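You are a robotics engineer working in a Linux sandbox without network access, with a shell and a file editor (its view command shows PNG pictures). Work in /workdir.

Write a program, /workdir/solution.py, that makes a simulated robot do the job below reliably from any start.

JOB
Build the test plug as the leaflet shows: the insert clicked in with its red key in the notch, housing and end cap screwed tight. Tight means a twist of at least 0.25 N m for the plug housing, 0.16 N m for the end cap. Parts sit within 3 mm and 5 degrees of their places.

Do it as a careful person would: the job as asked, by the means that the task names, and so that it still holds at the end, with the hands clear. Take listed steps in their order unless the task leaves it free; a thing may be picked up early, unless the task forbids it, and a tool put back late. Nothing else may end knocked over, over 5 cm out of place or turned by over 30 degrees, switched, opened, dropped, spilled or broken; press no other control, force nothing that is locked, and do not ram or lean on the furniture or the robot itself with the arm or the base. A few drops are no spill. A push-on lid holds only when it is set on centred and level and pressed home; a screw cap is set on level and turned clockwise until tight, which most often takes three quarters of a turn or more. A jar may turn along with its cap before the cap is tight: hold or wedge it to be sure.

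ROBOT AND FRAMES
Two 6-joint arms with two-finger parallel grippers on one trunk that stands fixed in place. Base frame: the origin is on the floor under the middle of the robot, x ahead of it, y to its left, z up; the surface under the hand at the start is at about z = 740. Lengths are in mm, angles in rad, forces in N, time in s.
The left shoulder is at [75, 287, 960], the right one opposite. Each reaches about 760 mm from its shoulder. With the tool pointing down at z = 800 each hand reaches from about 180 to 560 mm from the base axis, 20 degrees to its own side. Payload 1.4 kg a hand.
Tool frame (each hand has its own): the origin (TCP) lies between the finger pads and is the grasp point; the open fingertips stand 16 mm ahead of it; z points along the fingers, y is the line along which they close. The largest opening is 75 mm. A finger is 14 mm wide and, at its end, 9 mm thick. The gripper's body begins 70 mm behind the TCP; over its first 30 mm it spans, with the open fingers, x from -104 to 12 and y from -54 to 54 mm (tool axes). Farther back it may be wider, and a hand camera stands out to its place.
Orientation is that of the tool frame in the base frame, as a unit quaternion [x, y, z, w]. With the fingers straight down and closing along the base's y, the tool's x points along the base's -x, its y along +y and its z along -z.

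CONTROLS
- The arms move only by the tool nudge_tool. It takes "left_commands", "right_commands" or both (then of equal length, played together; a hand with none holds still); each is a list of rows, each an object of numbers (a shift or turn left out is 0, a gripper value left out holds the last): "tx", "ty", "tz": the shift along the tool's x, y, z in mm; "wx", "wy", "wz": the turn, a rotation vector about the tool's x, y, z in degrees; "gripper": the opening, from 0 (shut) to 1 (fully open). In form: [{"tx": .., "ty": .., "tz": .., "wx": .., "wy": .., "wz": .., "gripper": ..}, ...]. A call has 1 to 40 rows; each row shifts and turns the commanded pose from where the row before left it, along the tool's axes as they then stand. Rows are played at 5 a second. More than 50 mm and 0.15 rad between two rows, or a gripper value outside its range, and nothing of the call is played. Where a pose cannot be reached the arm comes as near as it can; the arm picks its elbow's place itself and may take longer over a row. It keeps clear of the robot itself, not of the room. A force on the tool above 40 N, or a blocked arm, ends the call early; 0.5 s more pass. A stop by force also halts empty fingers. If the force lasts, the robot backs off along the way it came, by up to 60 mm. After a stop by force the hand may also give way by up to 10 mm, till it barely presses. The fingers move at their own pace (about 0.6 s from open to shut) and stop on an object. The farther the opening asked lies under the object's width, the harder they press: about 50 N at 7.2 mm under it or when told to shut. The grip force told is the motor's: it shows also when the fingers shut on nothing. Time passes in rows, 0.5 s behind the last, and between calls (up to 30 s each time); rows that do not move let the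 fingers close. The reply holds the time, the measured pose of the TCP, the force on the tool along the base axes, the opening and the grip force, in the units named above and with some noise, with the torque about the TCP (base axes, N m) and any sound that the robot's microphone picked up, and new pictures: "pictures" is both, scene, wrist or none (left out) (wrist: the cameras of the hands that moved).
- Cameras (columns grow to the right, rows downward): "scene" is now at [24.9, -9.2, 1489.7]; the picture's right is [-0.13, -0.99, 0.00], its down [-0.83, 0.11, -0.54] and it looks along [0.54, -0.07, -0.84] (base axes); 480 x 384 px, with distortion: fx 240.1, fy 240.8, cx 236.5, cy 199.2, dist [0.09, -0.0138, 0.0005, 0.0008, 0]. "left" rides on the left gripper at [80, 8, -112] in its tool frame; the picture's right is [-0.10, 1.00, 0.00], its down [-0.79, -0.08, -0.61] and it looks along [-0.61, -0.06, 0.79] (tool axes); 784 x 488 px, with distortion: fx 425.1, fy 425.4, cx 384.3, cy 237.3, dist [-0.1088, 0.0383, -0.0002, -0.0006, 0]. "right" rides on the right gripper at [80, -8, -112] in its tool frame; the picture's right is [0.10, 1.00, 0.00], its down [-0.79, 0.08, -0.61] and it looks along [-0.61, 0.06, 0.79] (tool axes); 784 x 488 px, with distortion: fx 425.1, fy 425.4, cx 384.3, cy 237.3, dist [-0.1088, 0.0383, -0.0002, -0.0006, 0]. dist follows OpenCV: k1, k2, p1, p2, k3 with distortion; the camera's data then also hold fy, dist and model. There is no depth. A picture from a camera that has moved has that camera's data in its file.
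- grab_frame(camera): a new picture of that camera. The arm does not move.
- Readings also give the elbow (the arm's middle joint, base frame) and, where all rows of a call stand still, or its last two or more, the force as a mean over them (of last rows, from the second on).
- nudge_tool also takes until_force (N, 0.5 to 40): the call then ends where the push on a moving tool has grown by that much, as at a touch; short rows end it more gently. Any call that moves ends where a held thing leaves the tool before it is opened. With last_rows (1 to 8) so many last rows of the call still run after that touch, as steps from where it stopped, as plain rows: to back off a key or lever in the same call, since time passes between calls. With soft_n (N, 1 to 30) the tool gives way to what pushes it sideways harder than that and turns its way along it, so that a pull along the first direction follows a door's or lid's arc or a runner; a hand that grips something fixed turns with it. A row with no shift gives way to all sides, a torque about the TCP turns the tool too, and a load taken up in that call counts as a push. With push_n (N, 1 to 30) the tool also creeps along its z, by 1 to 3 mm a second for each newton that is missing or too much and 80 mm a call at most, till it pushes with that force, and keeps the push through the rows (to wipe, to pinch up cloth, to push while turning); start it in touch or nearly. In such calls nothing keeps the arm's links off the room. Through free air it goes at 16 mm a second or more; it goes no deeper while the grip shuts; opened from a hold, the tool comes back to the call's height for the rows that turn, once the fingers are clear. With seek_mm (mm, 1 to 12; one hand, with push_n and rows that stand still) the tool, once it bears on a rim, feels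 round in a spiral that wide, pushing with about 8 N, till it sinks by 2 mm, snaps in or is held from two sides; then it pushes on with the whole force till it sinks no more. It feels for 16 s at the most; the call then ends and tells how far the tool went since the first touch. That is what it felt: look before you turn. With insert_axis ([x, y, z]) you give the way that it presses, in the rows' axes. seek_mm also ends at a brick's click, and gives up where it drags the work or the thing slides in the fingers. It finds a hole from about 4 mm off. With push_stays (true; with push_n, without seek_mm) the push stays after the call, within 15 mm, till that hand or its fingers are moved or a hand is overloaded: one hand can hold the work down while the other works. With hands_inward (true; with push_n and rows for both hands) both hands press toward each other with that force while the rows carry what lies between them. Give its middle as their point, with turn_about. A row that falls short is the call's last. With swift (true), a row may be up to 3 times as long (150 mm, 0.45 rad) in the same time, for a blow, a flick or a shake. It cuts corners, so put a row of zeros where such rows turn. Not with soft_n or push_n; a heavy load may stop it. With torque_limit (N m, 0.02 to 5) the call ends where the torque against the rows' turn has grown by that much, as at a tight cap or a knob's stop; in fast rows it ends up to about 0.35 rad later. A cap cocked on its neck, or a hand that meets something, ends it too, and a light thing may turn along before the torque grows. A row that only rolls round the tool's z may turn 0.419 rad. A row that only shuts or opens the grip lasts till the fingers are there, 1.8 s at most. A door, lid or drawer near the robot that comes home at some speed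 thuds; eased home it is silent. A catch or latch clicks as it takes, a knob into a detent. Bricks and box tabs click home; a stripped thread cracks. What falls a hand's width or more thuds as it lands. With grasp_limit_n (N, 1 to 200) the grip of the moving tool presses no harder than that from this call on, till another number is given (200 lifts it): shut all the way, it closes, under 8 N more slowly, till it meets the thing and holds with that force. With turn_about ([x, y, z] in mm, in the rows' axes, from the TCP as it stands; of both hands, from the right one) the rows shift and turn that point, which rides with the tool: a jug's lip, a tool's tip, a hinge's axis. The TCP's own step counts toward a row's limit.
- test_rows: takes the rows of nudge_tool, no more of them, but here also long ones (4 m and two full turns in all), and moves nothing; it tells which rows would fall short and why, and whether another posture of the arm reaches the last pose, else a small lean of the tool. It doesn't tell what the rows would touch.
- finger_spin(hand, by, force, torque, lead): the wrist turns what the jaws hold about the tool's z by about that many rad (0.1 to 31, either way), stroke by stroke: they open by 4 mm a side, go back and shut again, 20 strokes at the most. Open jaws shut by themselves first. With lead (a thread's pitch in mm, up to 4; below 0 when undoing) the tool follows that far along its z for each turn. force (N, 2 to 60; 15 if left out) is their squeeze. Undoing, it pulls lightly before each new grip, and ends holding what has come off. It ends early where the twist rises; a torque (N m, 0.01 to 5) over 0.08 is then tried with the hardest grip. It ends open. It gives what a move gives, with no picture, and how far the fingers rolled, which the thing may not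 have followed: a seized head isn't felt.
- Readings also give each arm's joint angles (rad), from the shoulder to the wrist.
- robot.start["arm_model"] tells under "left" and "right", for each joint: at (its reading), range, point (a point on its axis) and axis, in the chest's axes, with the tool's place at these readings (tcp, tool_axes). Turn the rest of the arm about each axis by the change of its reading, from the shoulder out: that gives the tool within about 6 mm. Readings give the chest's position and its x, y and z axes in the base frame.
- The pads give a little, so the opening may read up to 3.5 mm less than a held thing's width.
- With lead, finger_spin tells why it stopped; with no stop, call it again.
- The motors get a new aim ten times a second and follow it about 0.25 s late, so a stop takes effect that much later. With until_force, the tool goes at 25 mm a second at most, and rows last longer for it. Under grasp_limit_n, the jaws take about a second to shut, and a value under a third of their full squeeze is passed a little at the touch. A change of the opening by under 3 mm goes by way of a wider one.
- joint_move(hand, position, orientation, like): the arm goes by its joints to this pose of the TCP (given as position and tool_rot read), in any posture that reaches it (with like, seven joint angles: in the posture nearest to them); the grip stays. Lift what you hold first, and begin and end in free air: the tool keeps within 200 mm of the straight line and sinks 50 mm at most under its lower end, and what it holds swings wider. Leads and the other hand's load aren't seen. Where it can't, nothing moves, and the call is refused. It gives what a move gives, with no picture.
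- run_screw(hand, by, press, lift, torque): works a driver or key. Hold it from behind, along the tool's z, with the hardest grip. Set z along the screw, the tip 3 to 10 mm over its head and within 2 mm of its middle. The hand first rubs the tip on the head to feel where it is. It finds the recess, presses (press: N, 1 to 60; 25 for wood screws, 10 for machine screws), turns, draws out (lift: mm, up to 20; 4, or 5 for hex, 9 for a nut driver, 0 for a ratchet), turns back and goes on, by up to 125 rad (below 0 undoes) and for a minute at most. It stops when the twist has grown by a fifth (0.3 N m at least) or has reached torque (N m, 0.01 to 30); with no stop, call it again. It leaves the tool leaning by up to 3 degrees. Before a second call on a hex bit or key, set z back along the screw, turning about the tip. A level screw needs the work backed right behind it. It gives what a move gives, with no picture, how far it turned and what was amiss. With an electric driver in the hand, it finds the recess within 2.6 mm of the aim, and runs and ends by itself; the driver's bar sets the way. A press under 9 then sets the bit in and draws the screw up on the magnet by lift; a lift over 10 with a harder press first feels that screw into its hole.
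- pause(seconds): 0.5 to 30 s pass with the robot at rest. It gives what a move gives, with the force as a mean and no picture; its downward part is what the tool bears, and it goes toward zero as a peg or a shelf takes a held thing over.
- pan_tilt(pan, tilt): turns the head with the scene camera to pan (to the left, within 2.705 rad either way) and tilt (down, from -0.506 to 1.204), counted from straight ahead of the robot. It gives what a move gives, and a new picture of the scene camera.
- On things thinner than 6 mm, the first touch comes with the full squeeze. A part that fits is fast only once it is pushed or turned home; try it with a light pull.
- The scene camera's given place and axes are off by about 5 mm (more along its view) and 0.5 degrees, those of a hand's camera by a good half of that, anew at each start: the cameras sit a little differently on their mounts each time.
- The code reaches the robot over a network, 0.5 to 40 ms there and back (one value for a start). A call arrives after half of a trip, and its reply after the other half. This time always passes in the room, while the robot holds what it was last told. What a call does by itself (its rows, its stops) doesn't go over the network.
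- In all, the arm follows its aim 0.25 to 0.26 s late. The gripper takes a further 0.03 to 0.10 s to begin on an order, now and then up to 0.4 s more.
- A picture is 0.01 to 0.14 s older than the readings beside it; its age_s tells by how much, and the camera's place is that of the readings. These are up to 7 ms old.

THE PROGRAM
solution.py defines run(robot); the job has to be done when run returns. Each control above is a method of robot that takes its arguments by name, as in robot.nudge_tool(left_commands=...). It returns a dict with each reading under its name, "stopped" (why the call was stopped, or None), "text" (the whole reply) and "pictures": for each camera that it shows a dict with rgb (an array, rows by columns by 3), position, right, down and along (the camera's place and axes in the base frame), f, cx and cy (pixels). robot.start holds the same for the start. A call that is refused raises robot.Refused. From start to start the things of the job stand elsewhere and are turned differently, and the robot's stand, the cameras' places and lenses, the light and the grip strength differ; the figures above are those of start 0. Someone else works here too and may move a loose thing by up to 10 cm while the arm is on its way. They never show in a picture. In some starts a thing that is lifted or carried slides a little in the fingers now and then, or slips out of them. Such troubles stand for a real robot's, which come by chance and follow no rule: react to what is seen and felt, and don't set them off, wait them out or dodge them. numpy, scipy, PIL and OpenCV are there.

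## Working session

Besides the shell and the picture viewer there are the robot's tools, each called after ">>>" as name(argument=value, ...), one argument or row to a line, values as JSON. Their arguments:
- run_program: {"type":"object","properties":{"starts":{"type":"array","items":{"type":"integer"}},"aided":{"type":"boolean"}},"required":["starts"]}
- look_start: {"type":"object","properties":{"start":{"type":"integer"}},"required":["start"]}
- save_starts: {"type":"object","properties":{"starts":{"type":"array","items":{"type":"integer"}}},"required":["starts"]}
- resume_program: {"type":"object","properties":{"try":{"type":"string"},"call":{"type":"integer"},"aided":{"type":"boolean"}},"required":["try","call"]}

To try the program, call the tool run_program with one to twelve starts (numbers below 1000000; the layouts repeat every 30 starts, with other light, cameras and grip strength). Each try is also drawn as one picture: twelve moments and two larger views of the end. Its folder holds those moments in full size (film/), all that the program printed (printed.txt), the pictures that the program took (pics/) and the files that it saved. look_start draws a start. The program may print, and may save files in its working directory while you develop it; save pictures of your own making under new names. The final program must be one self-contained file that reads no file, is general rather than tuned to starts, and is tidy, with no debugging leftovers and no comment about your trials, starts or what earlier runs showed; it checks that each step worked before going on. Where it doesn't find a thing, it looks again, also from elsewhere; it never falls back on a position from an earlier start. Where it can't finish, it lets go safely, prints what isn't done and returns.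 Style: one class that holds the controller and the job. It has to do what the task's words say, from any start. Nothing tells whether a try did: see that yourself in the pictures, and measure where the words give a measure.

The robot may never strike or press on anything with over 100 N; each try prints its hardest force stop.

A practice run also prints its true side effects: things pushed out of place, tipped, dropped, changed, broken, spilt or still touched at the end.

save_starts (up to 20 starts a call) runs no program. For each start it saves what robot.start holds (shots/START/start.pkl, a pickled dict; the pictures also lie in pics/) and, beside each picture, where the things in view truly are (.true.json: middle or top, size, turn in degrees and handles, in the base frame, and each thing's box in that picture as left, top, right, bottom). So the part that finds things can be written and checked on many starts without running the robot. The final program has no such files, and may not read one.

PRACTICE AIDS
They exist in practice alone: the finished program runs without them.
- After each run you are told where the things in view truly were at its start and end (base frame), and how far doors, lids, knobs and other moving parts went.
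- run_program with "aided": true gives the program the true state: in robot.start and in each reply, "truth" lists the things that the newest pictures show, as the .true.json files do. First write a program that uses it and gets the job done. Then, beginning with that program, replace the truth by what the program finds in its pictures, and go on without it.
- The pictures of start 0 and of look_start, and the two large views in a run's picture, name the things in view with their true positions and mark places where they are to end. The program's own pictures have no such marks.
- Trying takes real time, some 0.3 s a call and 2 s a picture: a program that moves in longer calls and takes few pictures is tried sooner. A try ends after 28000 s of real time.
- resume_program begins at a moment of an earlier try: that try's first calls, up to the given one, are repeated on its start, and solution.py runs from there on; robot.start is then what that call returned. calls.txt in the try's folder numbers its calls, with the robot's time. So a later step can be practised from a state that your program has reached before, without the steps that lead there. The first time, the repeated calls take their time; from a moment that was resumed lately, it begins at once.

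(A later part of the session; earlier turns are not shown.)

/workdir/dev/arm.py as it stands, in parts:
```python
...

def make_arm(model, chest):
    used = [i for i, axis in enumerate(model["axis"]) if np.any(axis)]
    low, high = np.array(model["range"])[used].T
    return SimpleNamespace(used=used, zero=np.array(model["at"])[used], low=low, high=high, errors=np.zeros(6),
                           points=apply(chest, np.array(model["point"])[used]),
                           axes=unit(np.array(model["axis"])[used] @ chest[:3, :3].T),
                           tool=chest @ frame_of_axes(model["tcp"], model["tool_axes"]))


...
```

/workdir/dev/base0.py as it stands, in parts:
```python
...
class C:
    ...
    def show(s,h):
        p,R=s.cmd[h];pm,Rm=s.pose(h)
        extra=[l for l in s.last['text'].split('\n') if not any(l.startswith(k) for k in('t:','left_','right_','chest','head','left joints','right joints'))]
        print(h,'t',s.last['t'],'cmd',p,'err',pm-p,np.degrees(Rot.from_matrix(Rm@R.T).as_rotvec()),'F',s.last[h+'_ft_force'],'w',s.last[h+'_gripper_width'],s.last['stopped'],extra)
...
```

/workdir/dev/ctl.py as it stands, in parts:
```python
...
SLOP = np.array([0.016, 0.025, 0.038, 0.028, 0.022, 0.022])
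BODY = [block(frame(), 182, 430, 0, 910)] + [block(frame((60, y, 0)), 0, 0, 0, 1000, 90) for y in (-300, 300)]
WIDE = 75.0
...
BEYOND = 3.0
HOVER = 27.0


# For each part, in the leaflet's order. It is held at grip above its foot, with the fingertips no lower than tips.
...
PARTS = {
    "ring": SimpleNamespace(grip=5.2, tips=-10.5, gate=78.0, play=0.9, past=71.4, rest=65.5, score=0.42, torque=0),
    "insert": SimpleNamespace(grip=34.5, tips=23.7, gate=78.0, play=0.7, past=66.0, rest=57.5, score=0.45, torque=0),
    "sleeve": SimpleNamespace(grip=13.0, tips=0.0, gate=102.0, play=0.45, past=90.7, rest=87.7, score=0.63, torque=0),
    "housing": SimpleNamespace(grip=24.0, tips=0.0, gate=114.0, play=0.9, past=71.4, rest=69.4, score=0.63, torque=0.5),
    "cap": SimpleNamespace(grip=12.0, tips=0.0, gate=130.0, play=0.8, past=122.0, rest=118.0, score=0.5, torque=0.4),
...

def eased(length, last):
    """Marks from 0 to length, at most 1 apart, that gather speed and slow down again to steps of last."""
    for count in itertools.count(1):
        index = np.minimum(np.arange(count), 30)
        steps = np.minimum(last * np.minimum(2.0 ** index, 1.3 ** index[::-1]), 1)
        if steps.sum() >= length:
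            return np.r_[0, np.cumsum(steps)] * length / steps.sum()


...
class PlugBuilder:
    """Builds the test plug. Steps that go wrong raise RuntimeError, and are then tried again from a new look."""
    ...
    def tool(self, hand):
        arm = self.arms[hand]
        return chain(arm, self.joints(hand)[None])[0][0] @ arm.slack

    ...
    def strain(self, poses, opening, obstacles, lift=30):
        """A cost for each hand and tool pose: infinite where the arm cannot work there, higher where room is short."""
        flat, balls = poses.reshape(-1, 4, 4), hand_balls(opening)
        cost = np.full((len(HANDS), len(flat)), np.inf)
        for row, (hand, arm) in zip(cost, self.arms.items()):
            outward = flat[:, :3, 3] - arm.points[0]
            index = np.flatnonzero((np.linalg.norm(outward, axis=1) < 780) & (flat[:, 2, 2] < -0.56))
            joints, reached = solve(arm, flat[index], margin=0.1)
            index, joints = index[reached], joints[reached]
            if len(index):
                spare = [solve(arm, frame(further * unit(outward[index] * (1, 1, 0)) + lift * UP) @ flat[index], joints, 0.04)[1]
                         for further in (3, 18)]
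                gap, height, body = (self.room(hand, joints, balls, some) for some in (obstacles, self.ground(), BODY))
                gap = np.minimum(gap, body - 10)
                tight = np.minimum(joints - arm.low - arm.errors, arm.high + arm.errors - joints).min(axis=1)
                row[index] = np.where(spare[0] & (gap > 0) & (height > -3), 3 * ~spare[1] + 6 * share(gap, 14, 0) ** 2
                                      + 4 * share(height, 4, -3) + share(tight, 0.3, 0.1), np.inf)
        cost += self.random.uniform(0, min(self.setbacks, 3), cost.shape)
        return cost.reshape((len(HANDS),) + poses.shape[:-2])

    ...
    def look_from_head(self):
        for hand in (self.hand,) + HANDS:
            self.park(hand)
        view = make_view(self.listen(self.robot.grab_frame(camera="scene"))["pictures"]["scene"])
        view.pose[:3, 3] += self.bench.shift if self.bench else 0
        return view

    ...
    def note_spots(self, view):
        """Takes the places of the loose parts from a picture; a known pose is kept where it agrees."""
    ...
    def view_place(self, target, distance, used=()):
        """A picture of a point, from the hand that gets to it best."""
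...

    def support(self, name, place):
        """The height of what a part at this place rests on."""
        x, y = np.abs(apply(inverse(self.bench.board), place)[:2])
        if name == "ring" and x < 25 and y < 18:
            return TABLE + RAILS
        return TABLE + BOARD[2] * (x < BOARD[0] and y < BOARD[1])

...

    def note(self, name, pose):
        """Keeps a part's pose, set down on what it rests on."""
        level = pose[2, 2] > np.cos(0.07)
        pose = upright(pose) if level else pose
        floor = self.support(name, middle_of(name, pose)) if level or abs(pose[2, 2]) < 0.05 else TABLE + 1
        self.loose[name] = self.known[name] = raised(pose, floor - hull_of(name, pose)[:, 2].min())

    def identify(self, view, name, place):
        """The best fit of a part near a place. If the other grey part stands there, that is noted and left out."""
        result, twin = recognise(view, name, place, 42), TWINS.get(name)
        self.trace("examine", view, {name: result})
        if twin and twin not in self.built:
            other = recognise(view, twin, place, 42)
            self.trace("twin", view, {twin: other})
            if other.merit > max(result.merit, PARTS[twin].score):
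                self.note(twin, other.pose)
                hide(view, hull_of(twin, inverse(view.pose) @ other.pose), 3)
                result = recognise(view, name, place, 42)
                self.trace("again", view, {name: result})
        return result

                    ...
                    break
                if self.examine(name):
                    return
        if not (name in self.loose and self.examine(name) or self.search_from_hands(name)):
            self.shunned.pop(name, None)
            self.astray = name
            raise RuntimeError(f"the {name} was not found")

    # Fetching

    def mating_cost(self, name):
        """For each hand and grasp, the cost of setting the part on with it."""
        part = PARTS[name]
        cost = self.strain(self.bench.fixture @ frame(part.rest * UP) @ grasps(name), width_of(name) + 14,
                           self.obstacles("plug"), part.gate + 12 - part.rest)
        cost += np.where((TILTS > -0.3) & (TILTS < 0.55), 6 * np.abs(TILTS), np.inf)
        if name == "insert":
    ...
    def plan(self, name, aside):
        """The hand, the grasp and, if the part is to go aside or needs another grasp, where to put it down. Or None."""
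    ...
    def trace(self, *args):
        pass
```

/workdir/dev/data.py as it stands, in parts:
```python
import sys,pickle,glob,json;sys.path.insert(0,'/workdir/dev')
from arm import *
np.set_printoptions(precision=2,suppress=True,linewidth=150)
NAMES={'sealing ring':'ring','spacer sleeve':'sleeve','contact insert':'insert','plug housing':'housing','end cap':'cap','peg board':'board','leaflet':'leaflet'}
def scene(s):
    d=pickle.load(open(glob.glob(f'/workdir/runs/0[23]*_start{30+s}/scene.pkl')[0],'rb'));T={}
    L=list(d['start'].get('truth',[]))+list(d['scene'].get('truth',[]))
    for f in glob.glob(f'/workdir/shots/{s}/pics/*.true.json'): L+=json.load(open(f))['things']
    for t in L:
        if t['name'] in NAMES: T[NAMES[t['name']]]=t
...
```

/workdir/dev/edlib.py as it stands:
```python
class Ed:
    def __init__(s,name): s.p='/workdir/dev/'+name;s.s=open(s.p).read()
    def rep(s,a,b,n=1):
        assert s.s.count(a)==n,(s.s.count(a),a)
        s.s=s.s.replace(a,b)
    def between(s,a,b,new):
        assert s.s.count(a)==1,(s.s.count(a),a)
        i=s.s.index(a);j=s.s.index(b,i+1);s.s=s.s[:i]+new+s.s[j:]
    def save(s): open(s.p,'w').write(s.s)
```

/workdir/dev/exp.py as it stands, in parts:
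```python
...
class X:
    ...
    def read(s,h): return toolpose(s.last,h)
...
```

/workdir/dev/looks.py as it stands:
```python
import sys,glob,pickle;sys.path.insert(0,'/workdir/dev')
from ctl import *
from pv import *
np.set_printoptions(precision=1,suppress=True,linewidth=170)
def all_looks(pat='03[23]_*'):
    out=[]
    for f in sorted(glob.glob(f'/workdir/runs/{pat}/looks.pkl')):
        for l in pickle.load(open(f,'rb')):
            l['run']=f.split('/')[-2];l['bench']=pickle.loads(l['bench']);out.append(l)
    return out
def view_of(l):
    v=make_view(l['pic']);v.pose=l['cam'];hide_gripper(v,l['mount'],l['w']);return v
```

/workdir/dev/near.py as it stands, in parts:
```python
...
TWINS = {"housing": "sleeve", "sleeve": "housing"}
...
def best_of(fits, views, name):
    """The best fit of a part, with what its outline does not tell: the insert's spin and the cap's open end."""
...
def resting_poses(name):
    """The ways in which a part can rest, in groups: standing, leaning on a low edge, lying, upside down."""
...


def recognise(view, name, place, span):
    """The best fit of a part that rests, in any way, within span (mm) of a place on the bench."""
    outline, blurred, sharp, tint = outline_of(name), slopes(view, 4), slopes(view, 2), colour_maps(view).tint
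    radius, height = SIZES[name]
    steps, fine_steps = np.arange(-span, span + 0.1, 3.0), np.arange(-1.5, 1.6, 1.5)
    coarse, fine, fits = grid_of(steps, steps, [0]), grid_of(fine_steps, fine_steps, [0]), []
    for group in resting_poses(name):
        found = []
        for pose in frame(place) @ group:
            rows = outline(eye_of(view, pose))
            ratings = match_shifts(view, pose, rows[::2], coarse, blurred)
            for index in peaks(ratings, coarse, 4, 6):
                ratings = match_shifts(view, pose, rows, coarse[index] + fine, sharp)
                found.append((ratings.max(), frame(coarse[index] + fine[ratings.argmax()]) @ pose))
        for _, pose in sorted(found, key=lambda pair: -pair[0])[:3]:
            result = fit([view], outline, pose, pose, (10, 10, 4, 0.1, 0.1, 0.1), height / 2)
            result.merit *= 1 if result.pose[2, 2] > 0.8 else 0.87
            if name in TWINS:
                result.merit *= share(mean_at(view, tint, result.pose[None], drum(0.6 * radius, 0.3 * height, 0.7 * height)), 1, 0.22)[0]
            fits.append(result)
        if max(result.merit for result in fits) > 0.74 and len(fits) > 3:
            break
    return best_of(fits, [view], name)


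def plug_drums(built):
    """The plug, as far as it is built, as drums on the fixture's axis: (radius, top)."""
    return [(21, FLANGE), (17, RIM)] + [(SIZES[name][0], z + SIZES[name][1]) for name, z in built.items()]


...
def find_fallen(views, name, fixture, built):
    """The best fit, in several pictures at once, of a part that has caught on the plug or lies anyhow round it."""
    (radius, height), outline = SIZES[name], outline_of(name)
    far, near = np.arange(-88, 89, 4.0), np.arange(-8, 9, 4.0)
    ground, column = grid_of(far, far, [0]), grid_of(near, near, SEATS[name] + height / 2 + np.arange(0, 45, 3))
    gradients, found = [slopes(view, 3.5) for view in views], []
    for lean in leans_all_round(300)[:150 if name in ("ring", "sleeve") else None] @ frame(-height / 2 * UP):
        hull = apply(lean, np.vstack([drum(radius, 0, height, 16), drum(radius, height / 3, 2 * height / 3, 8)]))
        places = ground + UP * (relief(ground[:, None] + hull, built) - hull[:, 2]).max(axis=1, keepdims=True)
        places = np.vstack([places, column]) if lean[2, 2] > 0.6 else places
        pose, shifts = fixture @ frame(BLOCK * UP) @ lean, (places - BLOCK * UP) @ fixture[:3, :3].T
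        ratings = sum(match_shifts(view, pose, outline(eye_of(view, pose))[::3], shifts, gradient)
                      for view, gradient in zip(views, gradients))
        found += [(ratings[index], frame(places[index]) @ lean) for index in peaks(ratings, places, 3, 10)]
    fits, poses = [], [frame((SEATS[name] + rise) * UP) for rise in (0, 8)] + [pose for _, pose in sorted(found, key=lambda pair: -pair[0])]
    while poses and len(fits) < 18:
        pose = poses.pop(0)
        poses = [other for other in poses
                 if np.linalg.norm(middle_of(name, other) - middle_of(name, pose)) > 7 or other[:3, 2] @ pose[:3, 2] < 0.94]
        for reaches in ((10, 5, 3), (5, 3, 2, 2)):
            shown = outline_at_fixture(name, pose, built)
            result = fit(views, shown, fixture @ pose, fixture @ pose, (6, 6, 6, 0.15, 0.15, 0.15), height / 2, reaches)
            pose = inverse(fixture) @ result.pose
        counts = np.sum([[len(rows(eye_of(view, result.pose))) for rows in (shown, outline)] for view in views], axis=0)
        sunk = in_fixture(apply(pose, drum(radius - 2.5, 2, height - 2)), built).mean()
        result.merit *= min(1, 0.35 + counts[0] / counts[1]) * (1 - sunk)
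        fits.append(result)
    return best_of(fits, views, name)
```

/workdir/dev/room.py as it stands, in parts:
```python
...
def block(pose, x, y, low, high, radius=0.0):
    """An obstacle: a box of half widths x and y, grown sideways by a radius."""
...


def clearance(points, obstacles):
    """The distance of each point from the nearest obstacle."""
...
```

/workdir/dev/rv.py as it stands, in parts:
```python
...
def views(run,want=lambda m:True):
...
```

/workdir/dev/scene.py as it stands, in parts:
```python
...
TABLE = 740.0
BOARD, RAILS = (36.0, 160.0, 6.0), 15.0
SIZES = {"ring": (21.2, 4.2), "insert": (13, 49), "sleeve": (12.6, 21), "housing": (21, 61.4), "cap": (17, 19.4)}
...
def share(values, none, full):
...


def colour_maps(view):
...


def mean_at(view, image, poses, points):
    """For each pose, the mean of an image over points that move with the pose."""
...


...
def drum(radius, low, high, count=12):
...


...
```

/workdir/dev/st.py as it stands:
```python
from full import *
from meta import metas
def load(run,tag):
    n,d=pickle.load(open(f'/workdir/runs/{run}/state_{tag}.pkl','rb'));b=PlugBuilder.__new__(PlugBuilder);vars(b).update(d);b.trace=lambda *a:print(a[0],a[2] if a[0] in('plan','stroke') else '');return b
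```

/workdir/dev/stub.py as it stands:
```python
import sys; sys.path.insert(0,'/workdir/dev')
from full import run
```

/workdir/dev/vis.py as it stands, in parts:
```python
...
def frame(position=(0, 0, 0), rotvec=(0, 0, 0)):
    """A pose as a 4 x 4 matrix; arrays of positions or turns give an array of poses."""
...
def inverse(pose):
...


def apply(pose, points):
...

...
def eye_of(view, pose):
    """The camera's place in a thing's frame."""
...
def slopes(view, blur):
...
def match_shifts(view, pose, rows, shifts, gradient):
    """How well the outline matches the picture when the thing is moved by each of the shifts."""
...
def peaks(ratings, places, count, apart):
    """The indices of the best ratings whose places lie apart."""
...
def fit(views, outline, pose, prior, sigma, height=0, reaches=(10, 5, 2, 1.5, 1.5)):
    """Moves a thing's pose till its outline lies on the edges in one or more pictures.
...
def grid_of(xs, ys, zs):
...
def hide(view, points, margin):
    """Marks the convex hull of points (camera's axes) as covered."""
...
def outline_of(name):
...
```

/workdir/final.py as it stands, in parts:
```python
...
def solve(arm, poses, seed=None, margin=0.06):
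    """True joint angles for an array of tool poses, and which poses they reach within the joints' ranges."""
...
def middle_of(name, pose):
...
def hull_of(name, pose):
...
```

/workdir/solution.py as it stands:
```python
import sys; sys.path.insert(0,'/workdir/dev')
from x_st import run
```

```bash
cd /workdir; cp dev/ctl.py dev/ctl_v7.py; cp dev/near.py dev/near_v7.py; cat > dev/e11.py <<'EOF'
from edlib import Ed
a=Ed('arm.py')
a.rep('''def make_arm(model, chest):
    used = [i for i, axis in enumerate(model["axis"]) if np.any(axis)]
    low, high = np.array(model["range"])[used].T
''','''def make_arm(model, chest):
    """An arm's model. Its elbow is kept bent, since in a straight arm the joints' friction reads as a great force."""
    used = [i for i, axis in enumerate(model["axis"]) if np.any(axis)]
    low, high = np.array(model["range"])[used].T
    low[2] = 0.55
''')
a.save()
n=Ed('near.py')
n.between('def recognise(view, name, place, span):','def plug_drums','''def greyness(views, name, pose):
    """How far the pictures bear out that a grey part has no colour; 1 for the other parts."""
    points = drum(0.6 * SIZES[name][0], 0.3 * SIZES[name][1], 0.7 * SIZES[name][1])
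    tint = np.mean([mean_at(view, colour_maps(view).tint, pose[None], points)[0] for view in views])
    return share(tint, 1, 0.22) if name in TWINS else 1


def recognise(view, name, places):
    """The best fit of a part that rests, in any way, at one of these places on the bench."""
    outline, blurred, sharp, middle = outline_of(name), slopes(view, 4), slopes(view, 2), places.mean(axis=0)
    fine, fits = grid_of((-1.5, 0, 1.5), (-1.5, 0, 1.5), [0]), []
    for group in resting_poses(name):
        found = []
        for rest in group:
            pose = frame(middle) @ rest
            for index in peaks(match_shifts(view, pose, outline(eye_of(view, pose))[::2], places - middle, blurred), places, 4, 6):
                pose = frame(places[index]) @ rest
                ratings = match_shifts(view, pose, outline(eye_of(view, pose)), fine, sharp)
                found.append((ratings.max(), frame(fine[ratings.argmax()]) @ pose))
        for _, pose in sorted(found, key=lambda pair: -pair[0])[:3]:
            fits.append(fit([view], outline, pose, pose, (10, 10, 4, 0.1, 0.1, 0.1), SIZES[name][1] / 2))
            fits[-1].merit *= (1 if fits[-1].pose[2, 2] > 0.8 else 0.87) * greyness([view], name, fits[-1].pose)
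        if max(result.merit for result in fits) > 0.74 and len(fits) > 3:
            break
    return best_of(fits, [view], name)


''')
n.rep('result.merit *= min(1, 0.35 + counts[0] / counts[1]) * (1 - sunk)','result.merit *= min(1, 0.35 + counts[0] / counts[1]) * (1 - sunk) * greyness(views, name, result.pose)')
n.save()
e=Ed('ctl.py')
e.rep('BODY = [block(frame(), 182, 430, 0, 910)]','BODY = [block(frame(), 168, 430, 790, 910)]')
e.between('    def support(self, name, place):','    def note(self, name, pose):','''    def support(self, name, places):
        """The height of what a part rests on at a place, or at each of several."""
        x, y = np.abs(apply(inverse(self.bench.board), places)[..., :2]).T
        return TABLE + np.where((name == "ring") & (x < 25) & (y < 18), RAILS, BOARD[2] * ((x < BOARD[0]) & (y < BOARD[1])))

    def places_round(self, name, middle, span):
        """The places within a span where a part may rest: on the bench, but not in the fixture or behind the leaflet."""
        steps, bench = np.arange(-span, span + 0.1, 3.0), self.bench
        places = grid_of(steps, steps, [0]) + middle
        places[:, 2] = 0.8 * self.support(name, places) + 0.2 * (TABLE + 4)
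        taken = [block(bench.fixture, 55, 70, -50, 50), block(bench.leaflet @ frame((-100, 0, 0)), 108, 216, -50, 50)]
        return places[(clearance(places, taken) > 0) & (apply(inverse(bench.brink), places)[:, 0] < 0)]

    def on_rails(self, name):
        return name in self.known and self.support(name, self.known[name][:3, 3]) == TABLE + RAILS

''')
e.save()
EOF
python3 dev/e11.py; sed -n 9,26p dev/scene.py; sed -n 83,122p dev/scene.py; grep -n "^BOARD\|^RAILS\|^TABLE\|SHEET_LEAN =" dev/*.py | grep -v safety; cat dev/meta.py
```

```text
def share(values, none, full):
    return np.clip((values - none) / (full - none), 0, 1)


def colour_maps(view):
    red, green, blue = np.moveaxis(view.rgb, -1, 0)
    level = np.maximum(view.rgb.max(axis=-1), 40)
    return SimpleNamespace(grey=view.rgb.mean(axis=-1), blue=(blue - red) / level, orange=(red - blue) / level,
                           green=(green - np.maximum(red, blue)) / level, red=(red - green) / level,
                           tint=np.ptp(view.rgb, axis=-1) / level)


def mean_at(view, image, poses, points):
    """For each pose, the mean of an image over points that move with the pose."""
    return np.concatenate([sample(image, project(view, apply(inverse(view.pose) @ some, points))).mean(axis=1)
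                           for some in np.array_split(poses, 1 + len(poses) // 8000)])


def on_sheet(places):
    """Points on the leaflet's printed face. Its frame lies at the middle of the lower edge, with x to the front."""
    return apply(frame(rotvec=(0, -SHEET_LEAN, 0)), np.pad(places, ((0, 0), (1, 0))))


def find_leaflet(view, board):
    """The leaflet, which leans behind the board, from the colours of its print."""
    maps = colour_maps(view)
    marks = [(share(maps.orange, 0.25, 0.7), [(151, 69), (51, 114), (-13, 132), (-49, 102)]),
             (share(maps.blue, 0.05, 0.4), [(114, 90), (114, 50), (188, 90), (188, 50), (151, 98), (15, 50), (65, 39), (85, 53),
                                            (-180, 197), (-130, 188), (-110, 203), (53, 228), (89, 264)]),
             (share(maps.grey, 150, 70), [(y, 293) for y in range(-185, -40, 12)] + [(y, 136) for y in range(108, 200, 12)])]
    marks = [(cv2.GaussianBlur(image, (0, 0), 1.2), on_sheet(places)) for image, places in marks]
    return best_pose(lambda poses: np.mean([mean_at(view, image, poses, points) for image, points in marks], axis=0),
                     board @ frame((-170, 0, 0)), (140, 240, 0.6), (8, 8, 0.06))


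def find_brink(view, board, fixture):
    """The bench's front edge, as a frame on it whose x points off the bench."""
    grey = colour_maps(view).grey
    step = cv2.morphologyEx(cv2.GaussianBlur(grey, (0, 0), 0.7), cv2.MORPH_GRADIENT, np.ones((3, 3), np.uint8))
    sharp, line = step / (step + 12), grid_of([0], np.linspace(-450, 450, 90), [0])
    front = board @ frame((apply(inverse(board), fixture[:3, 3])[0] + 200, 0, 0))
    return best_pose(lambda poses: mean_at(view, sharp, poses, line) - mean_at(view, sharp, poses, line - (18, 0, 0)),
                     front, (130, 0, 0.3), (3, 1, 0.012))


def drum(radius, low, high, count=12):
    return np.vstack([circle_edge(radius, z, ANY, count=count)[:, :3] for z in (low, high)])


def middle_of(name, pose):
    return apply(pose, SIZES[name][1] / 2 * UP)


def hull_of(name, pose):
    radius, height = SIZES[name]
    return apply(pose, drum(radius, 0, height, 24))


dev/e2.py:87:e=Ed('scene.py');e.rep("SHEET_LEAN, SHEET_WIDTH, SHEET_HEIGHT = np.radians(27), 420.0, 297.0","SHEET_LEAN = np.radians(27)");e.save()
dev/scene.py:3:TABLE = 740.0
dev/scene.py:4:BOARD, RAILS = (36.0, 160.0, 6.0), 15.0
dev/scene.py:6:SHEET_LEAN = np.radians(27)
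import pickle
def metas(run):
    out=[]
    with open(f'/workdir/runs/{run}/meta.pkl','rb') as f:
        while True:
            try: out.append(pickle.load(f))
            except EOFError: return out
```

```bash
cd /workdir; cat > dev/trec.py <<'EOF'
"""recognise on recorded examine views: narrow, wide (part 80 mm off), and with the part masked (phantoms)"""
from rv import *
import re,time,sys
from st import load
rng=np.random.default_rng(0);N={n[0]:n for n in PARTS}
for run in sys.argv[1:]:
    ex={int(m[1]):N[m[2]] for m in re.finditer(r'^(\d+) examine . (\w) ',open(f'/workdir/runs/{run}/out.txt').read(),re.M)}
    b=load(run,'insert')
    for m,v in views(run,lambda m:m['n'] in ex)[:9]:
        name=ex[m['n']];T=m['truth'].get(name)
        if not T or name in m['built']: continue
        c=np.array(T['centre'],float);out=[];t=time.time();a=rng.uniform(0,6.28)
        for off,span,mask in ((rng.uniform(-12,12,3),42,0),(80*np.array([np.cos(a),np.sin(a),0]),110,0),(0*c,110,1)):
            if mask:
                if name not in TWINS and name!='insert': continue
                for k in (TWINS if name in TWINS else [name]):
                    if k in m['truth']: hide(v,apply(inverse(v.pose)@frame(np.array(m['truth'][k]['centre'])),drum(SIZES[k][0]+14,-SIZES[k][1]/2-12,SIZES[k][1]/2+12)),3)
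            r=recognise(v,name,b.places_round(name,c+off,span));out.append('%.2f e%3.0f z%5.2f'%(r.merit,np.linalg.norm(middle_of(name,r.pose)-c),r.pose[2,2]))
        print(run[4:],m['n'],name[:4],'t%d'%T['tilt'],' | '.join(out),'%.0fs'%(time.time()-t),flush=True)
EOF
export OMP_NUM_THREADS=1; (timeout 560 python3 dev/trec.py 054_start151 054_start150 054_start152 054_start153 054_start154 > /tmp/a.txt 2>&1 & timeout 560 python3 dev/trec.py 054_start158 054_start159 054_start155 054_start156 054_start157 054_start173 > /tmp/b.txt 2>&1; wait); cat /tmp/a.txt /tmp/b.txt
```

```text
start151 12 hous t16 0.85 e  4 z 0.96 | 0.85 e  4 z 0.96 | 0.42 e108 z-0.01 14s
start151 14 slee t0 0.79 e  3 z 1.00 | 0.79 e  3 z 1.00 | 0.04 e129 z-0.07 11s
start151 23 ring t0 0.73 e 10 z 1.00 | 0.72 e 10 z 1.00 3s
start151 47 inse t0 0.76 e  2 z 1.00 | 0.76 e  2 z 1.00 | 0.16 e110 z 0.00 13s
start151 74 slee t0 0.92 e  7 z 1.00 | 0.92 e  7 z 1.00 | 0.51 e 98 z 0.93 12s
start151 78 slee t0 0.00 e 66 z 1.00 | 0.25 e150 z 1.00 | 0.55 e139 z 0.93 18s
start151 82 slee t0 0.00 e 56 z 1.00 | 0.00 e238 z 1.00 | 0.00 e158 z 1.00 17s
start151 86 slee t0 0.00 e 56 z 1.00 | 0.00 e234 z 1.00 | 0.00 e158 z 1.00 18s
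start151 90 slee t0 0.00 e 57 z 1.00 | 0.32 e176 z 1.00 | 0.41 e147 z 0.97 16s
start150 12 hous t0 0.46 e 51 z 0.86 | 0.40 e 10 z-1.00 | 0.48 e 70 z 0.86 23s
start150 14 slee t0 0.70 e 10 z 1.00 | 0.70 e 10 z 1.00 | 0.36 e111 z 0.94 15s
start150 18 hous t0 0.75 e  9 z 1.00 | 0.75 e  9 z 1.00 | 0.55 e 94 z 0.93 16s
start150 20 ring t0 0.61 e 15 z 1.00 | 0.61 e 15 z 1.00 3s
start150 56 inse t0 0.83 e 15 z 1.00 | 0.83 e 15 z 1.00 | 0.23 e106 z 0.92 14s
start150 97 slee t0 0.79 e 11 z 1.00 | 0.78 e 11 z 1.00 | 0.35 e144 z 1.00 12s
start150 121 hous t0 0.76 e 15 z 1.00 | 0.76 e 15 z 1.00 | 0.53 e112 z 0.93 16s
start150 209 cap t0 0.83 e 13 z 1.00 | 0.83 e 13 z 1.00 4s
start152 16 hous t0 0.81 e  2 z 1.00 | 0.81 e  2 z 1.00 | 0.48 e 89 z 0.95 15s
start152 25 slee t0 0.84 e  4 z 1.00 | 0.84 e  4 z 1.00 | 0.43 e111 z 0.96 10s
start152 28 ring t0 0.78 e  3 z 1.00 | 0.77 e  3 z 1.00 3s
start152 53 ring t11 0.72 e  3 z 0.98 | 0.72 e  3 z 0.99 3s
start152 81 inse t0 0.81 e  7 z 1.00 | 0.81 e  7 z 1.00 | 0.44 e132 z 0.96 12s
start152 98 inse t0 0.75 e  5 z 1.00 | 0.75 e  5 z 1.00 | 0.39 e 84 z 0.96 11s
start152 107 inse t0 0.77 e  4 z 1.00 | 0.77 e  4 z 1.00 | 0.19 e128 z 0.95 13s
start152 144 slee t0 0.70 e  4 z 1.00 | 0.70 e  4 z 1.00 | 0.74 e122 z 0.88 11s
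start152 180 hous t0 0.72 e  4 z 1.00 | 0.72 e  4 z 1.00 | 0.49 e 68 z-0.15 24s
start153 12 hous t9 0.23 e 54 z 0.02 | 0.38 e 78 z-0.07 | 0.41 e123 z 1.00 21s
start153 16 hous t9 0.63 e  7 z 0.99 | 0.63 e  7 z 0.99 | 0.26 e118 z 1.00 24s
start153 18 hous t9 0.72 e  8 z 0.99 | 0.72 e  9 z 0.99 | 0.49 e121 z 0.93 22s
start153 27 ring t0 0.67 e  9 z 1.00 | 0.66 e  9 z 1.00 3s
start153 51 inse t0 0.68 e  3 z 1.00 | 0.68 e  3 z 1.00 | 0.36 e 84 z 0.96 16s
start153 84 slee t0 0.70 e  5 z 1.00 | 0.70 e  5 z 1.00 | 0.51 e 42 z 0.97 14s
start153 114 hous t9 0.72 e  8 z 0.99 | 0.73 e  8 z 0.99 | 0.46 e107 z 0.87 24s
start153 193 cap t15 0.73 e  6 z 0.97 | 0.73 e  6 z 0.97 10s
start154 12 hous t0 0.78 e 16 z 1.00 | 0.78 e 16 z 1.00 | 0.52 e114 z-0.08 14s
start154 14 slee t0 0.69 e 13 z 1.00 | 0.68 e 13 z 0.96 | 0.43 e 65 z 0.92 16s
start154 23 ring t0 0.71 e 10 z 1.00 | 0.71 e 10 z 1.00 3s
start154 49 inse t0 0.72 e 11 z 1.00 | 0.72 e 11 z 1.00 | 0.45 e 47 z-0.02 16s
start154 77 slee t0 0.67 e  8 z 0.95 | 0.66 e 11 z 1.00 | 0.49 e159 z 0.98 17s
start154 98 slee t0 0.71 e  9 z 1.00 | 0.71 e  9 z 1.00 | 0.57 e 94 z-0.09 15s
start154 124 hous t0 0.78 e  9 z 1.00 | 0.78 e  9 z 1.00 | 0.59 e140 z 0.98 15s
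start158 12 hous t0 0.83 e  6 z 1.00 | 0.82 e  6 z 1.00 | 0.59 e 84 z-0.10 14s
start158 14 slee t21 0.77 e  8 z 0.94 | 0.78 e  8 z 0.94 | 0.67 e 98 z-0.00 10s
start158 16 ring t0 0.76 e  6 z 1.00 | 0.76 e  6 z 1.00 3s
start158 55 ring t71 0.00 e107 z 1.00 | 0.26 e121 z 0.95 3s
start158 61 ring t71 0.14 e 95 z 0.96 | 0.39 e123 z 1.00 3s
start158 67 ring t71 0.13 e110 z 1.00 | 0.30 e132 z 0.94 3s
start158 71 ring t71 0.13 e107 z 0.97 | 0.13 e107 z 0.96 2s
start158 107 inse t90 0.61 e  4 z 0.01 | 0.61 e  3 z 0.03 | 0.28 e108 z 0.96 19s
start158 127 inse t0 0.72 e  4 z 1.00 | 0.72 e  4 z 1.00 | 0.27 e105 z 0.97 17s
start159 12 hous t0 0.73 e  6 z 1.00 | 0.73 e  6 z 1.00 | 0.76 e 76 z 0.99 15s
start159 14 slee t0 0.74 e  8 z 1.00 | 0.74 e  8 z 1.00 | 0.54 e 57 z-0.14 12s
start159 16 ring t0 0.75 e  8 z 1.00 | 0.75 e  8 z 1.00 3s
start159 49 inse t90 0.68 e  9 z 0.02 | 0.68 e  9 z 0.02 | 0.26 e 50 z 0.00 17s
start159 70 inse t0 0.74 e  8 z 1.00 | 0.74 e  8 z 1.00 | 0.23 e122 z 0.96 20s
start159 100 slee t0 0.77 e  8 z 1.00 | 0.77 e  8 z 1.00 | 0.71 e 68 z 0.02 11s
start159 128 hous t0 0.72 e  9 z 1.00 | 0.72 e  9 z 1.00 | 0.00 e158 z 1.00 23s
start159 145 hous t0 0.85 e 10 z 1.00 | 0.85 e 10 z 1.00 | 0.29 e117 z 1.00 16s
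start159 216 cap t0 0.84 e 11 z 1.00 | 0.84 e 11 z 1.00 4s
start155 12 hous t0 0.75 e  7 z 1.00 | 0.75 e  7 z 1.00 | 0.52 e107 z 0.87 15s
start155 21 slee t0 0.56 e 16 z 1.00 | 0.57 e 16 z 1.00 | 0.62 e 64 z 0.84 16s
start155 23 slee t0 0.73 e 12 z 1.00 | 0.73 e 12 z 1.00 | 0.51 e100 z 0.91 15s
start155 25 ring t0 0.68 e  9 z 1.00 | 0.68 e  9 z 1.00 3s
start155 49 inse t0 0.78 e  8 z 1.00 | 0.77 e  8 z 1.00 | 0.17 e 69 z 1.00 12s
start155 80 slee t0 0.66 e 11 z 1.00 | 0.66 e 11 z 1.00 | 0.63 e 76 z 0.01 15s
start155 112 hous t0 0.73 e  5 z 1.00 | 0.73 e  5 z 1.00 | 0.32 e110 z 1.00 20s
start155 181 cap t0 0.81 e  9 z 1.00 | 0.81 e  9 z 1.00 4s
start156 12 hous t0 0.71 e 13 z 1.00 | 0.71 e 13 z 1.00 | 0.48 e108 z 0.87 22s
start156 14 slee t0 0.59 e  9 z 1.00 | 0.59 e  9 z 1.00 | 0.03 e 78 z 1.00 15s
start156 23 slee t0 0.75 e  5 z 1.00 | 0.76 e  5 z 1.00 | 0.35 e 98 z 0.94 10s
start156 25 ring t0 0.80 e 10 z 1.00 | 0.80 e 10 z 1.00 3s
start156 49 inse t0 0.79 e 12 z 1.00 | 0.79 e 12 z 1.00 | 0.27 e 95 z-0.00 12s
start156 66 inse t0 0.74 e  8 z 1.00 | 0.74 e  8 z 1.00 | 0.24 e 84 z 0.96 11s
start156 98 slee t0 0.71 e  5 z 1.00 | 0.71 e  5 z 1.00 | 0.36 e 90 z 0.95 15s
start156 124 hous t0 0.80 e  8 z 1.00 | 0.80 e  8 z 1.00 | 0.31 e 58 z-0.00 14s
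start156 202 cap t0 0.73 e  7 z 1.00 | 0.73 e  7 z 1.00 10s
start157 12 hous t0 0.78 e  5 z 1.00 | 0.78 e  5 z 1.00 | 0.44 e103 z 0.85 14s
start157 14 slee t0 0.74 e 13 z 1.00 | 0.74 e 13 z 1.00 | 0.65 e117 z 0.95 11s
start157 18 hous t0 0.78 e  3 z 1.00 | 0.78 e  3 z 1.00 | 0.38 e109 z 0.87 16s
start157 20 ring t0 0.76 e 10 z 1.00 | 0.76 e 10 z 1.00 3s
start157 54 inse t0 0.72 e 10 z 1.00 | 0.72 e 10 z 1.00 | 0.22 e 80 z 0.95 13s
start157 86 slee t0 0.73 e  8 z 1.00 | 0.73 e  8 z 1.00 | 0.61 e114 z 0.95 15s
start157 106 slee t0 0.75 e  5 z 1.00 | 0.75 e  5 z 1.00 | 0.43 e141 z 1.00 9s
start157 130 hous t0 0.76 e  8 z 1.00 | 0.76 e  8 z 1.00 | 0.37 e101 z-0.23 15s
start157 197 cap t0 0.83 e 11 z 1.00 | 0.83 e 11 z 1.00 3s
start173 12 hous t0 0.77 e  5 z 1.00 | 0.77 e  5 z 1.00 | 0.45 e 79 z 0.01 14s
start173 14 slee t0 0.63 e  6 z 1.00 | 0.63 e  6 z 1.00 | 0.35 e 69 z 0.10 18s
start173 16 slee t0 0.73 e  6 z 1.00 | 0.73 e  6 z 1.00 | 0.45 e137 z 1.00 16s
```

```bash
cd /workdir; cat > dev/e12.py <<'EOF'
from edlib import Ed
e=Ed('ctl.py')
e.between('    def identify(self, view, name, place):','    # Fetching','''    def identify(self, view, name, place, span):
        """A part's pose within a span of a place, or None. If the other grey part stands there, that is left out."""
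        places, twin = self.places_round(name, place, span), TWINS.get(name)
        if not len(places):
            return None
        result = recognise(view, name, places)
        self.trace("examine", view, {name: result})
        if twin and twin not in self.built:
            other = recognise(view, twin, places)
            self.trace("twin", view, {twin: other})
            if other.merit > max(result.merit, PARTS[twin].score):
                if is_plain(other.pose, span):
                    self.note(twin, other.pose)
                hide(view, hull_of(twin, inverse(view.pose) @ other.pose), 3)
                result = recognise(view, name, places)
                self.trace("again", view, {name: result})
        return result.pose if result.merit > PARTS[name].score else None

    def examine(self, name):
        """Looks closely round the place where a part is thought to be. Returns whether it is there.

        A part that lies, or that has been moved, must show in the same place from two sides.
        """
        spot = place = middle_of(name, self.loose[name])
        used, found = [], []
        while len(used) < 2 + min(len(found), 2) and (view := self.view_place(np.r_[place[:2], TABLE + 18], 215, used)):
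            used.append(self.tool(self.hand))
            for span in (NEAR, FAR):
                pose = self.identify(view, name, place, span)
                if pose is not None:
                    if any(alike(name, pose, other) for other in found) or is_plain(pose, span) and not found:
                        self.note(name, pose)
                        return True
                    place, found = middle_of(name, pose), found + [pose]
                    break
        self.shunned.setdefault(name, []).append(spot)
        if self.known.get(name) is self.loose.pop(name):
            del self.known[name]
        elif name in self.known:
            self.loose[name] = self.known[name]
        return False

    def search(self, name):
        """Looks over the bench from nearby, for a part that the head camera does not show."""
        for place in apply(self.bench.board, grid_of((190, 20), (0, 170, -170, 340, -340), [0])):
            self.loose[name] = frame(place)
            if self.examine(name):
                return True
        return False

    def locate(self, name):
        """Finds a part. The two grey parts are told apart first, since the tall one must not be overlooked."""
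        for _ in range(4):
            self.note_spots(self.look_from_head())
            if all([self.examine(other) for other in TWINS if other != name and self.loose.get(other) is not self.known.get(other)]):
                if name not in self.loose:
                    break
                if self.examine(name):
                    return
        if not (name in self.loose and self.examine(name) or self.setbacks > 1 and self.search(name)):
            self.shunned.pop(name, None)
            self.astray = name
            raise RuntimeError(f"the {name} was not found")

''')
e.rep('''HOVER = 27.0
''','''HOVER = 27.0
NEAR, FAR = 42.0, 110.0
''')
e.rep('''def eased(length, last):''','''def is_plain(pose, span):
    """Whether a part was found standing, and near where it was expected, so that one picture will do."""
    return span == NEAR and pose[2, 2] > 0.92


def alike(name, pose, other):
    """Whether two poses of a part agree in place and direction."""
    return np.linalg.norm(middle_of(name, pose) - middle_of(name, other)) < 15 and abs(pose[:3, 2] @ other[:3, 2]) > 0.85


def eased(length, last):''')
e.save()
EOF
python3 dev/e12.py; cat > dev/t151.py <<'EOF'
from st import *
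b=load('054_start151','sleeve')
for a in b.arms.values(): a.low[2]=0.55
for x in (182,190,200,210,220,230):
  for y in (-214,-130,-300):
    b.known['sleeve']=b.loose['sleeve']=frame((x,y,740));print(x,y,end=' ');b.trace=lambda t,v,x:print('%.1f'%x[1],x[2],'az %.0f tilt %.0f'%x[3:5],x[5] is not None);b.plan('sleeve',False)
EOF
export OMP_NUM_THREADS=1; (python3 dev/t151.py > /tmp/a.txt 2>&1 & timeout 560 python3 dev/tplan.py > /tmp/b.txt 2>&1; wait); cat /tmp/a.txt /tmp/b.txt
```

```text
182 -214 11.2 right az 0 tilt -40 True
182 -130 13.8 right az 345 tilt -40 True
182 -300 inf left az 0 tilt 0 False
190 -214 9.5 right az 15 tilt -40 True
190 -130 8.1 right az 345 tilt -40 True
190 -300 inf left az 0 tilt 0 False
200 -214 8.4 right az 15 tilt -35 True
200 -130 8.4 right az 345 tilt -35 True
200 -300 10.0 right az 45 tilt -40 True
210 -214 7.7 right az 15 tilt -35 True
210 -130 7.7 right az 345 tilt -35 True
210 -300 7.7 right az 45 tilt -35 True
220 -214 7.5 right az 45 tilt -30 True
220 -130 7.5 right az 345 tilt -30 True
220 -300 7.5 right az 45 tilt -30 True
230 -214 3.1 right az 60 tilt -15 False
230 -130 3.1 right az 300 tilt -15 False
230 -300 3.1 right az 60 tilt -15 False
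Traceback (most recent call last):
  File "/workdir/dev/tplan.py", line 9, in <module>
    l=L[i];lying[s]=recognise(view_of(l),'insert',l['guess'][:3,3],32).pose
                    ~~~~~~~~~^^^^^^^^^^^^^^^^^^^^^^^^^^^^^^^^^^^^^^^^^
TypeError: recognise() takes 3 positional arguments but 4 were given
```

```bash
cd /workdir; sed -i "s/recognise(view_of(l),'insert',l\['guess'\]\[:3,3\],32)/recognise(view_of(l),'insert',l['guess'][:3,3]+grid_of(np.arange(-33,34,3.),np.arange(-33,34,3.),[0]))/" dev/tplan.py; export OMP_NUM_THREADS=1; (timeout 560 python3 dev/tplan.py $(seq 0 14) > /tmp/a.txt 2>&1 & timeout 560 python3 dev/tplan.py $(seq 15 29) > /tmp/b.txt 2>&1; wait); cat /tmp/a.txt /tmp/b.txt | sed 's/left/l/g;s/right/r/g'
```

```text
0 r 26 l t40 PUT | i 8 l t30 | s 1 l t-10 | h 2 l t20 | (l t3 n12) | c 9 r t0 PUT | (l t5 n11) 19s
1 r 0 r t0 | i 0 l t0 | s 0 r t0 | h 0 r t0 | (l t0 n16) | c 0 r t0 | (l t0 n16) 7s
2 r 0 l t0 | i 8 r t50 PUT | s 11 r t30 | h -0 l t0 | (l t0 n15) | c -0 l t0 | (l t0 n15) 19s
3 r 0 r t0 | i 2 r t0 | s 0 l t0 | h 1 l t-5 | (l t0 n15) | c 0 r t0 | (l t0 n15) 7s
4 r 0 r t0 | i 1 r t10 | s 3 r t-15 | h -0 l t0 | (l t0 n16) | c 0 r t0 | (l t0 n16) 7s
5 r 0 r t0 | i 3 r t25 | s 3 r t25 | h -0 r t0 | (r t0 n16) | c 0 r t0 | (r t0 n16) 7s
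6 r 1 r t0 | i 8 l t30 PUT | s -0 l t0 | h 0 l t0 | (l t1 n15) | c 0 r t0 | (l t1 n15) 13s
7 r 4 l t25 | i 2 r t20 | s 8 l t50 PUT | h -0 l t0 | (l t0 n16) | c 2 r t-10 | (l t0 n16) 13s
8 r 2 r t-15 | i 15 r t-60 PUT | s 2 r t-10 | h 2 r t-10 | (l t0 n16) | c 2 l t-10 | (l t0 n16) 13s
9 r 1 r t0 | i 8 r t55 PUT | s -0 r t0 | h 8 r t45 PUT | (r t0 n16) | c 2 r t0 | (r t0 n16) 18s
10 r 0 r t0 | i 0 l t0 | s 0 l t0 | h 0 r t0 | (l t0 n16) | c 7 l t30 | (l t0 n16) 7s
11 r 2 l t20 | i 5 r t30 | s 7 r t30 | h 0 l t0 | (l t0 n15) | c 1 l t5 | (l t0 n15) 7s
12 r 1 r t5 | i 4 l t20 | s 2 r t20 | h -0 r t0 | (r t0 n15) | c 0 r t0 | (r t0 n15) 7s
13 r 0 r t0 | i 2 r t0 | s 0 r t0 | h 9 r t55 PUT | (r t0 n15) | c -0 r t0 | (r t0 n15) 11s
14 r 12 l t30 | i 8 l t45 PUT | s 7 r t30 | h -0 l t0 | (l t0 n16) | c 4 l t30 | (l t0 n16) 20s
15 r 0 r t0 | i 4 l t30 | s 8 r t30 | h 0 l t0 | (l t0 n15) | c 0 r t0 | (l t0 n15) 7s
16 r 0 r t0 | i 5 r t-15 | s -0 r t0 | h 0 l t0 | (l t1 n16) | c 0 r t0 | (l t1 n16) 6s
17 r 0 r t0 | i 2 r t15 | s 3 r t25 | h 0 r t0 | (r t0 n15) | c 13 r t50 PUT | (r t0 n15) 13s
18 r 8 l t25 | i 0 l t0 | s 1 l t0 | h 3 l t25 | (l t0 n16) | c 7 r t30 | (l t0 n16) 7s
19 r 4 l t30 | i 0 l t0 | s 4 l t30 | h 2 l t-15 | (l t0 n15) | c -0 l t0 | (l t0 n15) 7s
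20 r 2 l t20 | i 8 l t40 PUT | s 2 l t-10 | h -0 l t0 | (l t0 n16) | c 2 l t20 | (l t0 n16) 13s
21 r 2 r t20 | i 1 r t0 | s -0 r t0 | h 0 r t0 | (r t0 n16) | c -0 r t0 | (r t0 n16) 7s
22 r 1 l t0 | i 23 l t115 PUT | s -0 l t0 | h 8 r t45 PUT | (l t1 n16) | c 10 l t-15 | (l t1 n16) 34s
23 r 2 r t15 | i 4 r t30 | s 0 r t0 | h 0 r t0 | (r t0 n16) | c 3 r t25 | (r t0 n16) 6s
24 r 4 l t25 | i 4 l t20 | s 7 l t30 | h 0 l t0 | (l t0 n15) | c 0 l t0 | (l t0 n15) 7s
25 r 0 r t0 | i 0 r t0 | s -0 r t0 | h 0 r t0 | (r t0 n16) | c 8 r t-30 PUT | (r t0 n16) 13s
26 r 1 r t0 | i 0 r t0 | s 10 l t55 PUT | h 4 l t30 | (l t1 n16) | c 0 l t0 | (l t1 n16) 12s
27 r 0 r t0 | i 4 l t25 | s 0 l t0 | h -0 r t0 | (l t0 n16) | c 5 r t20 | (l t0 n16) 7s
28 r 22 r t30 | i 3 l t25 | s 2 r t-15 | h 0 l t0 | (l t1 n15) | c 12 r t55 PUT | (l t2 n14) 20s
29 r 5 l t25 | i -0 l t0 | s 2 l t20 | h 8 l t50 PUT | (l t0 n15) | c 7 l t-15 | (l t0 n15) 12s
```

```bash
cd /workdir; cat > dev/tring.py <<'EOF'
from data import *
from ctl import *
S=pickle.load(open('/workdir/dev/scenes.pkl','rb'))
for s in (0,14,28,18):
  for low in (0,0.45,0.5,0.55):
    pic,T,d=scene(s);B,F,Lf,K=S[s];st=pickle.load(open(f'/workdir/shots/{s}/start.pkl','rb'))
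    b=PlugBuilder(SimpleNamespace(start=st));b.bench=SimpleNamespace(board=B,fixture=F,leaflet=Lf,brink=K,shift=np.zeros(3),first=F)
    for a in b.arms.values(): a.low[2]=low
    for n in PARTS:
        c=np.array(T[n]['centre'],float);b.known[n]=b.loose[n]=frame([c[0],c[1],b.support(n,c)],UP*np.radians(T[n]['yaw']-90))
    o=[];b.trace=lambda t,v,x:o.append(x)
    h,P,put=b.plan('ring',False);q=solve(b.arms[h],P[None])[0][0];x=o[0]
    print(s,low,'%.1f'%x[1],h,'az %.0f tilt %.0f'%x[3:5],put is not None,'off-axis %.0f'%np.degrees(np.arcsin(abs(P[:3,1]@B[:3,0]))),'elbow %.2f'%q[2],T['ring']['centre'],flush=True)
EOF
python3 dev/tring.py; grep -h "plan ring" runs/04[4-9]*/out.txt runs/05[24]*/out.txt | awk '$4>6' 
```

```text
0 0 21.7 right az 225 tilt 30 False off-axis 46 elbow 0.65 [604.0, -39.0, 757.0]
0 0.45 22.2 right az 225 tilt 30 False off-axis 46 elbow 0.65 [604.0, -39.0, 757.0]
0 0.5 22.4 right az 225 tilt 30 False off-axis 46 elbow 0.65 [604.0, -39.0, 757.0]
0 0.55 25.6 left az 195 tilt 40 True off-axis 16 elbow 0.82 [604.0, -39.0, 757.0]
14 0 8.5 left az 165 tilt 30 False off-axis 15 elbow 0.53 [577.0, -3.0, 757.0]
14 0.45 12.2 left az 195 tilt 30 False off-axis 15 elbow 0.83 [577.0, -3.0, 757.0]
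14 0.5 12.2 left az 195 tilt 30 False off-axis 15 elbow 0.83 [577.0, -3.0, 757.0]
14 0.55 12.3 left az 195 tilt 30 False off-axis 15 elbow 0.83 [577.0, -3.0, 757.0]
28 0 21.2 right az 225 tilt 30 False off-axis 45 elbow 0.75 [612.0, -77.0, 757.0]
28 0.45 21.2 right az 225 tilt 30 False off-axis 45 elbow 0.75 [612.0, -77.0, 757.0]
28 0.5 21.5 right az 225 tilt 30 False off-axis 45 elbow 0.75 [612.0, -77.0, 757.0]
28 0.55 21.7 right az 225 tilt 30 False off-axis 45 elbow 0.75 [612.0, -77.0, 757.0]
18 0 4.7 left az 195 tilt 25 False off-axis 15 elbow 0.82 [559.0, 7.0, 757.0]
18 0.45 7.7 left az 195 tilt 25 False off-axis 15 elbow 0.82 [559.0, 7.0, 757.0]
18 0.5 7.7 left az 195 tilt 25 False off-axis 15 elbow 0.82 [559.0, 7.0, 757.0]
18 0.55 7.8 left az 195 tilt 25 False off-axis 15 elbow 0.82 [559.0, 7.0, 757.0]
16 plan ring 8.3 right az 0 tilt 30 
23 plan ring 6.8 right az 15 tilt 30 
18 plan ring 6.7 left az 300 tilt 30 
16 plan ring 24.3 right az 0 tilt 30 
23 plan ring 15.1 right az 345 tilt 30 
20 plan ring 27.9 right az 345 tilt 45 ('PUT', array([377.2,  17.5, 754.4]))
27 plan ring 19.8 right az 0 tilt 30 
```

```bash
cd /workdir; cat > dev/e13.py <<'EOF'
from edlib import Ed
e=Ed('ctl.py')
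e.rep('for further in (3, 18)]','for further in (3, 10, 18)]')
e.rep('3 * ~spare[1] + 6 *','3 * ~spare[1] + 2 * ~spare[2] + 6 *')
e.save()
EOF
python3 dev/e13.py; cp dev/stub.py solution.py
```

```text
(no output)
```

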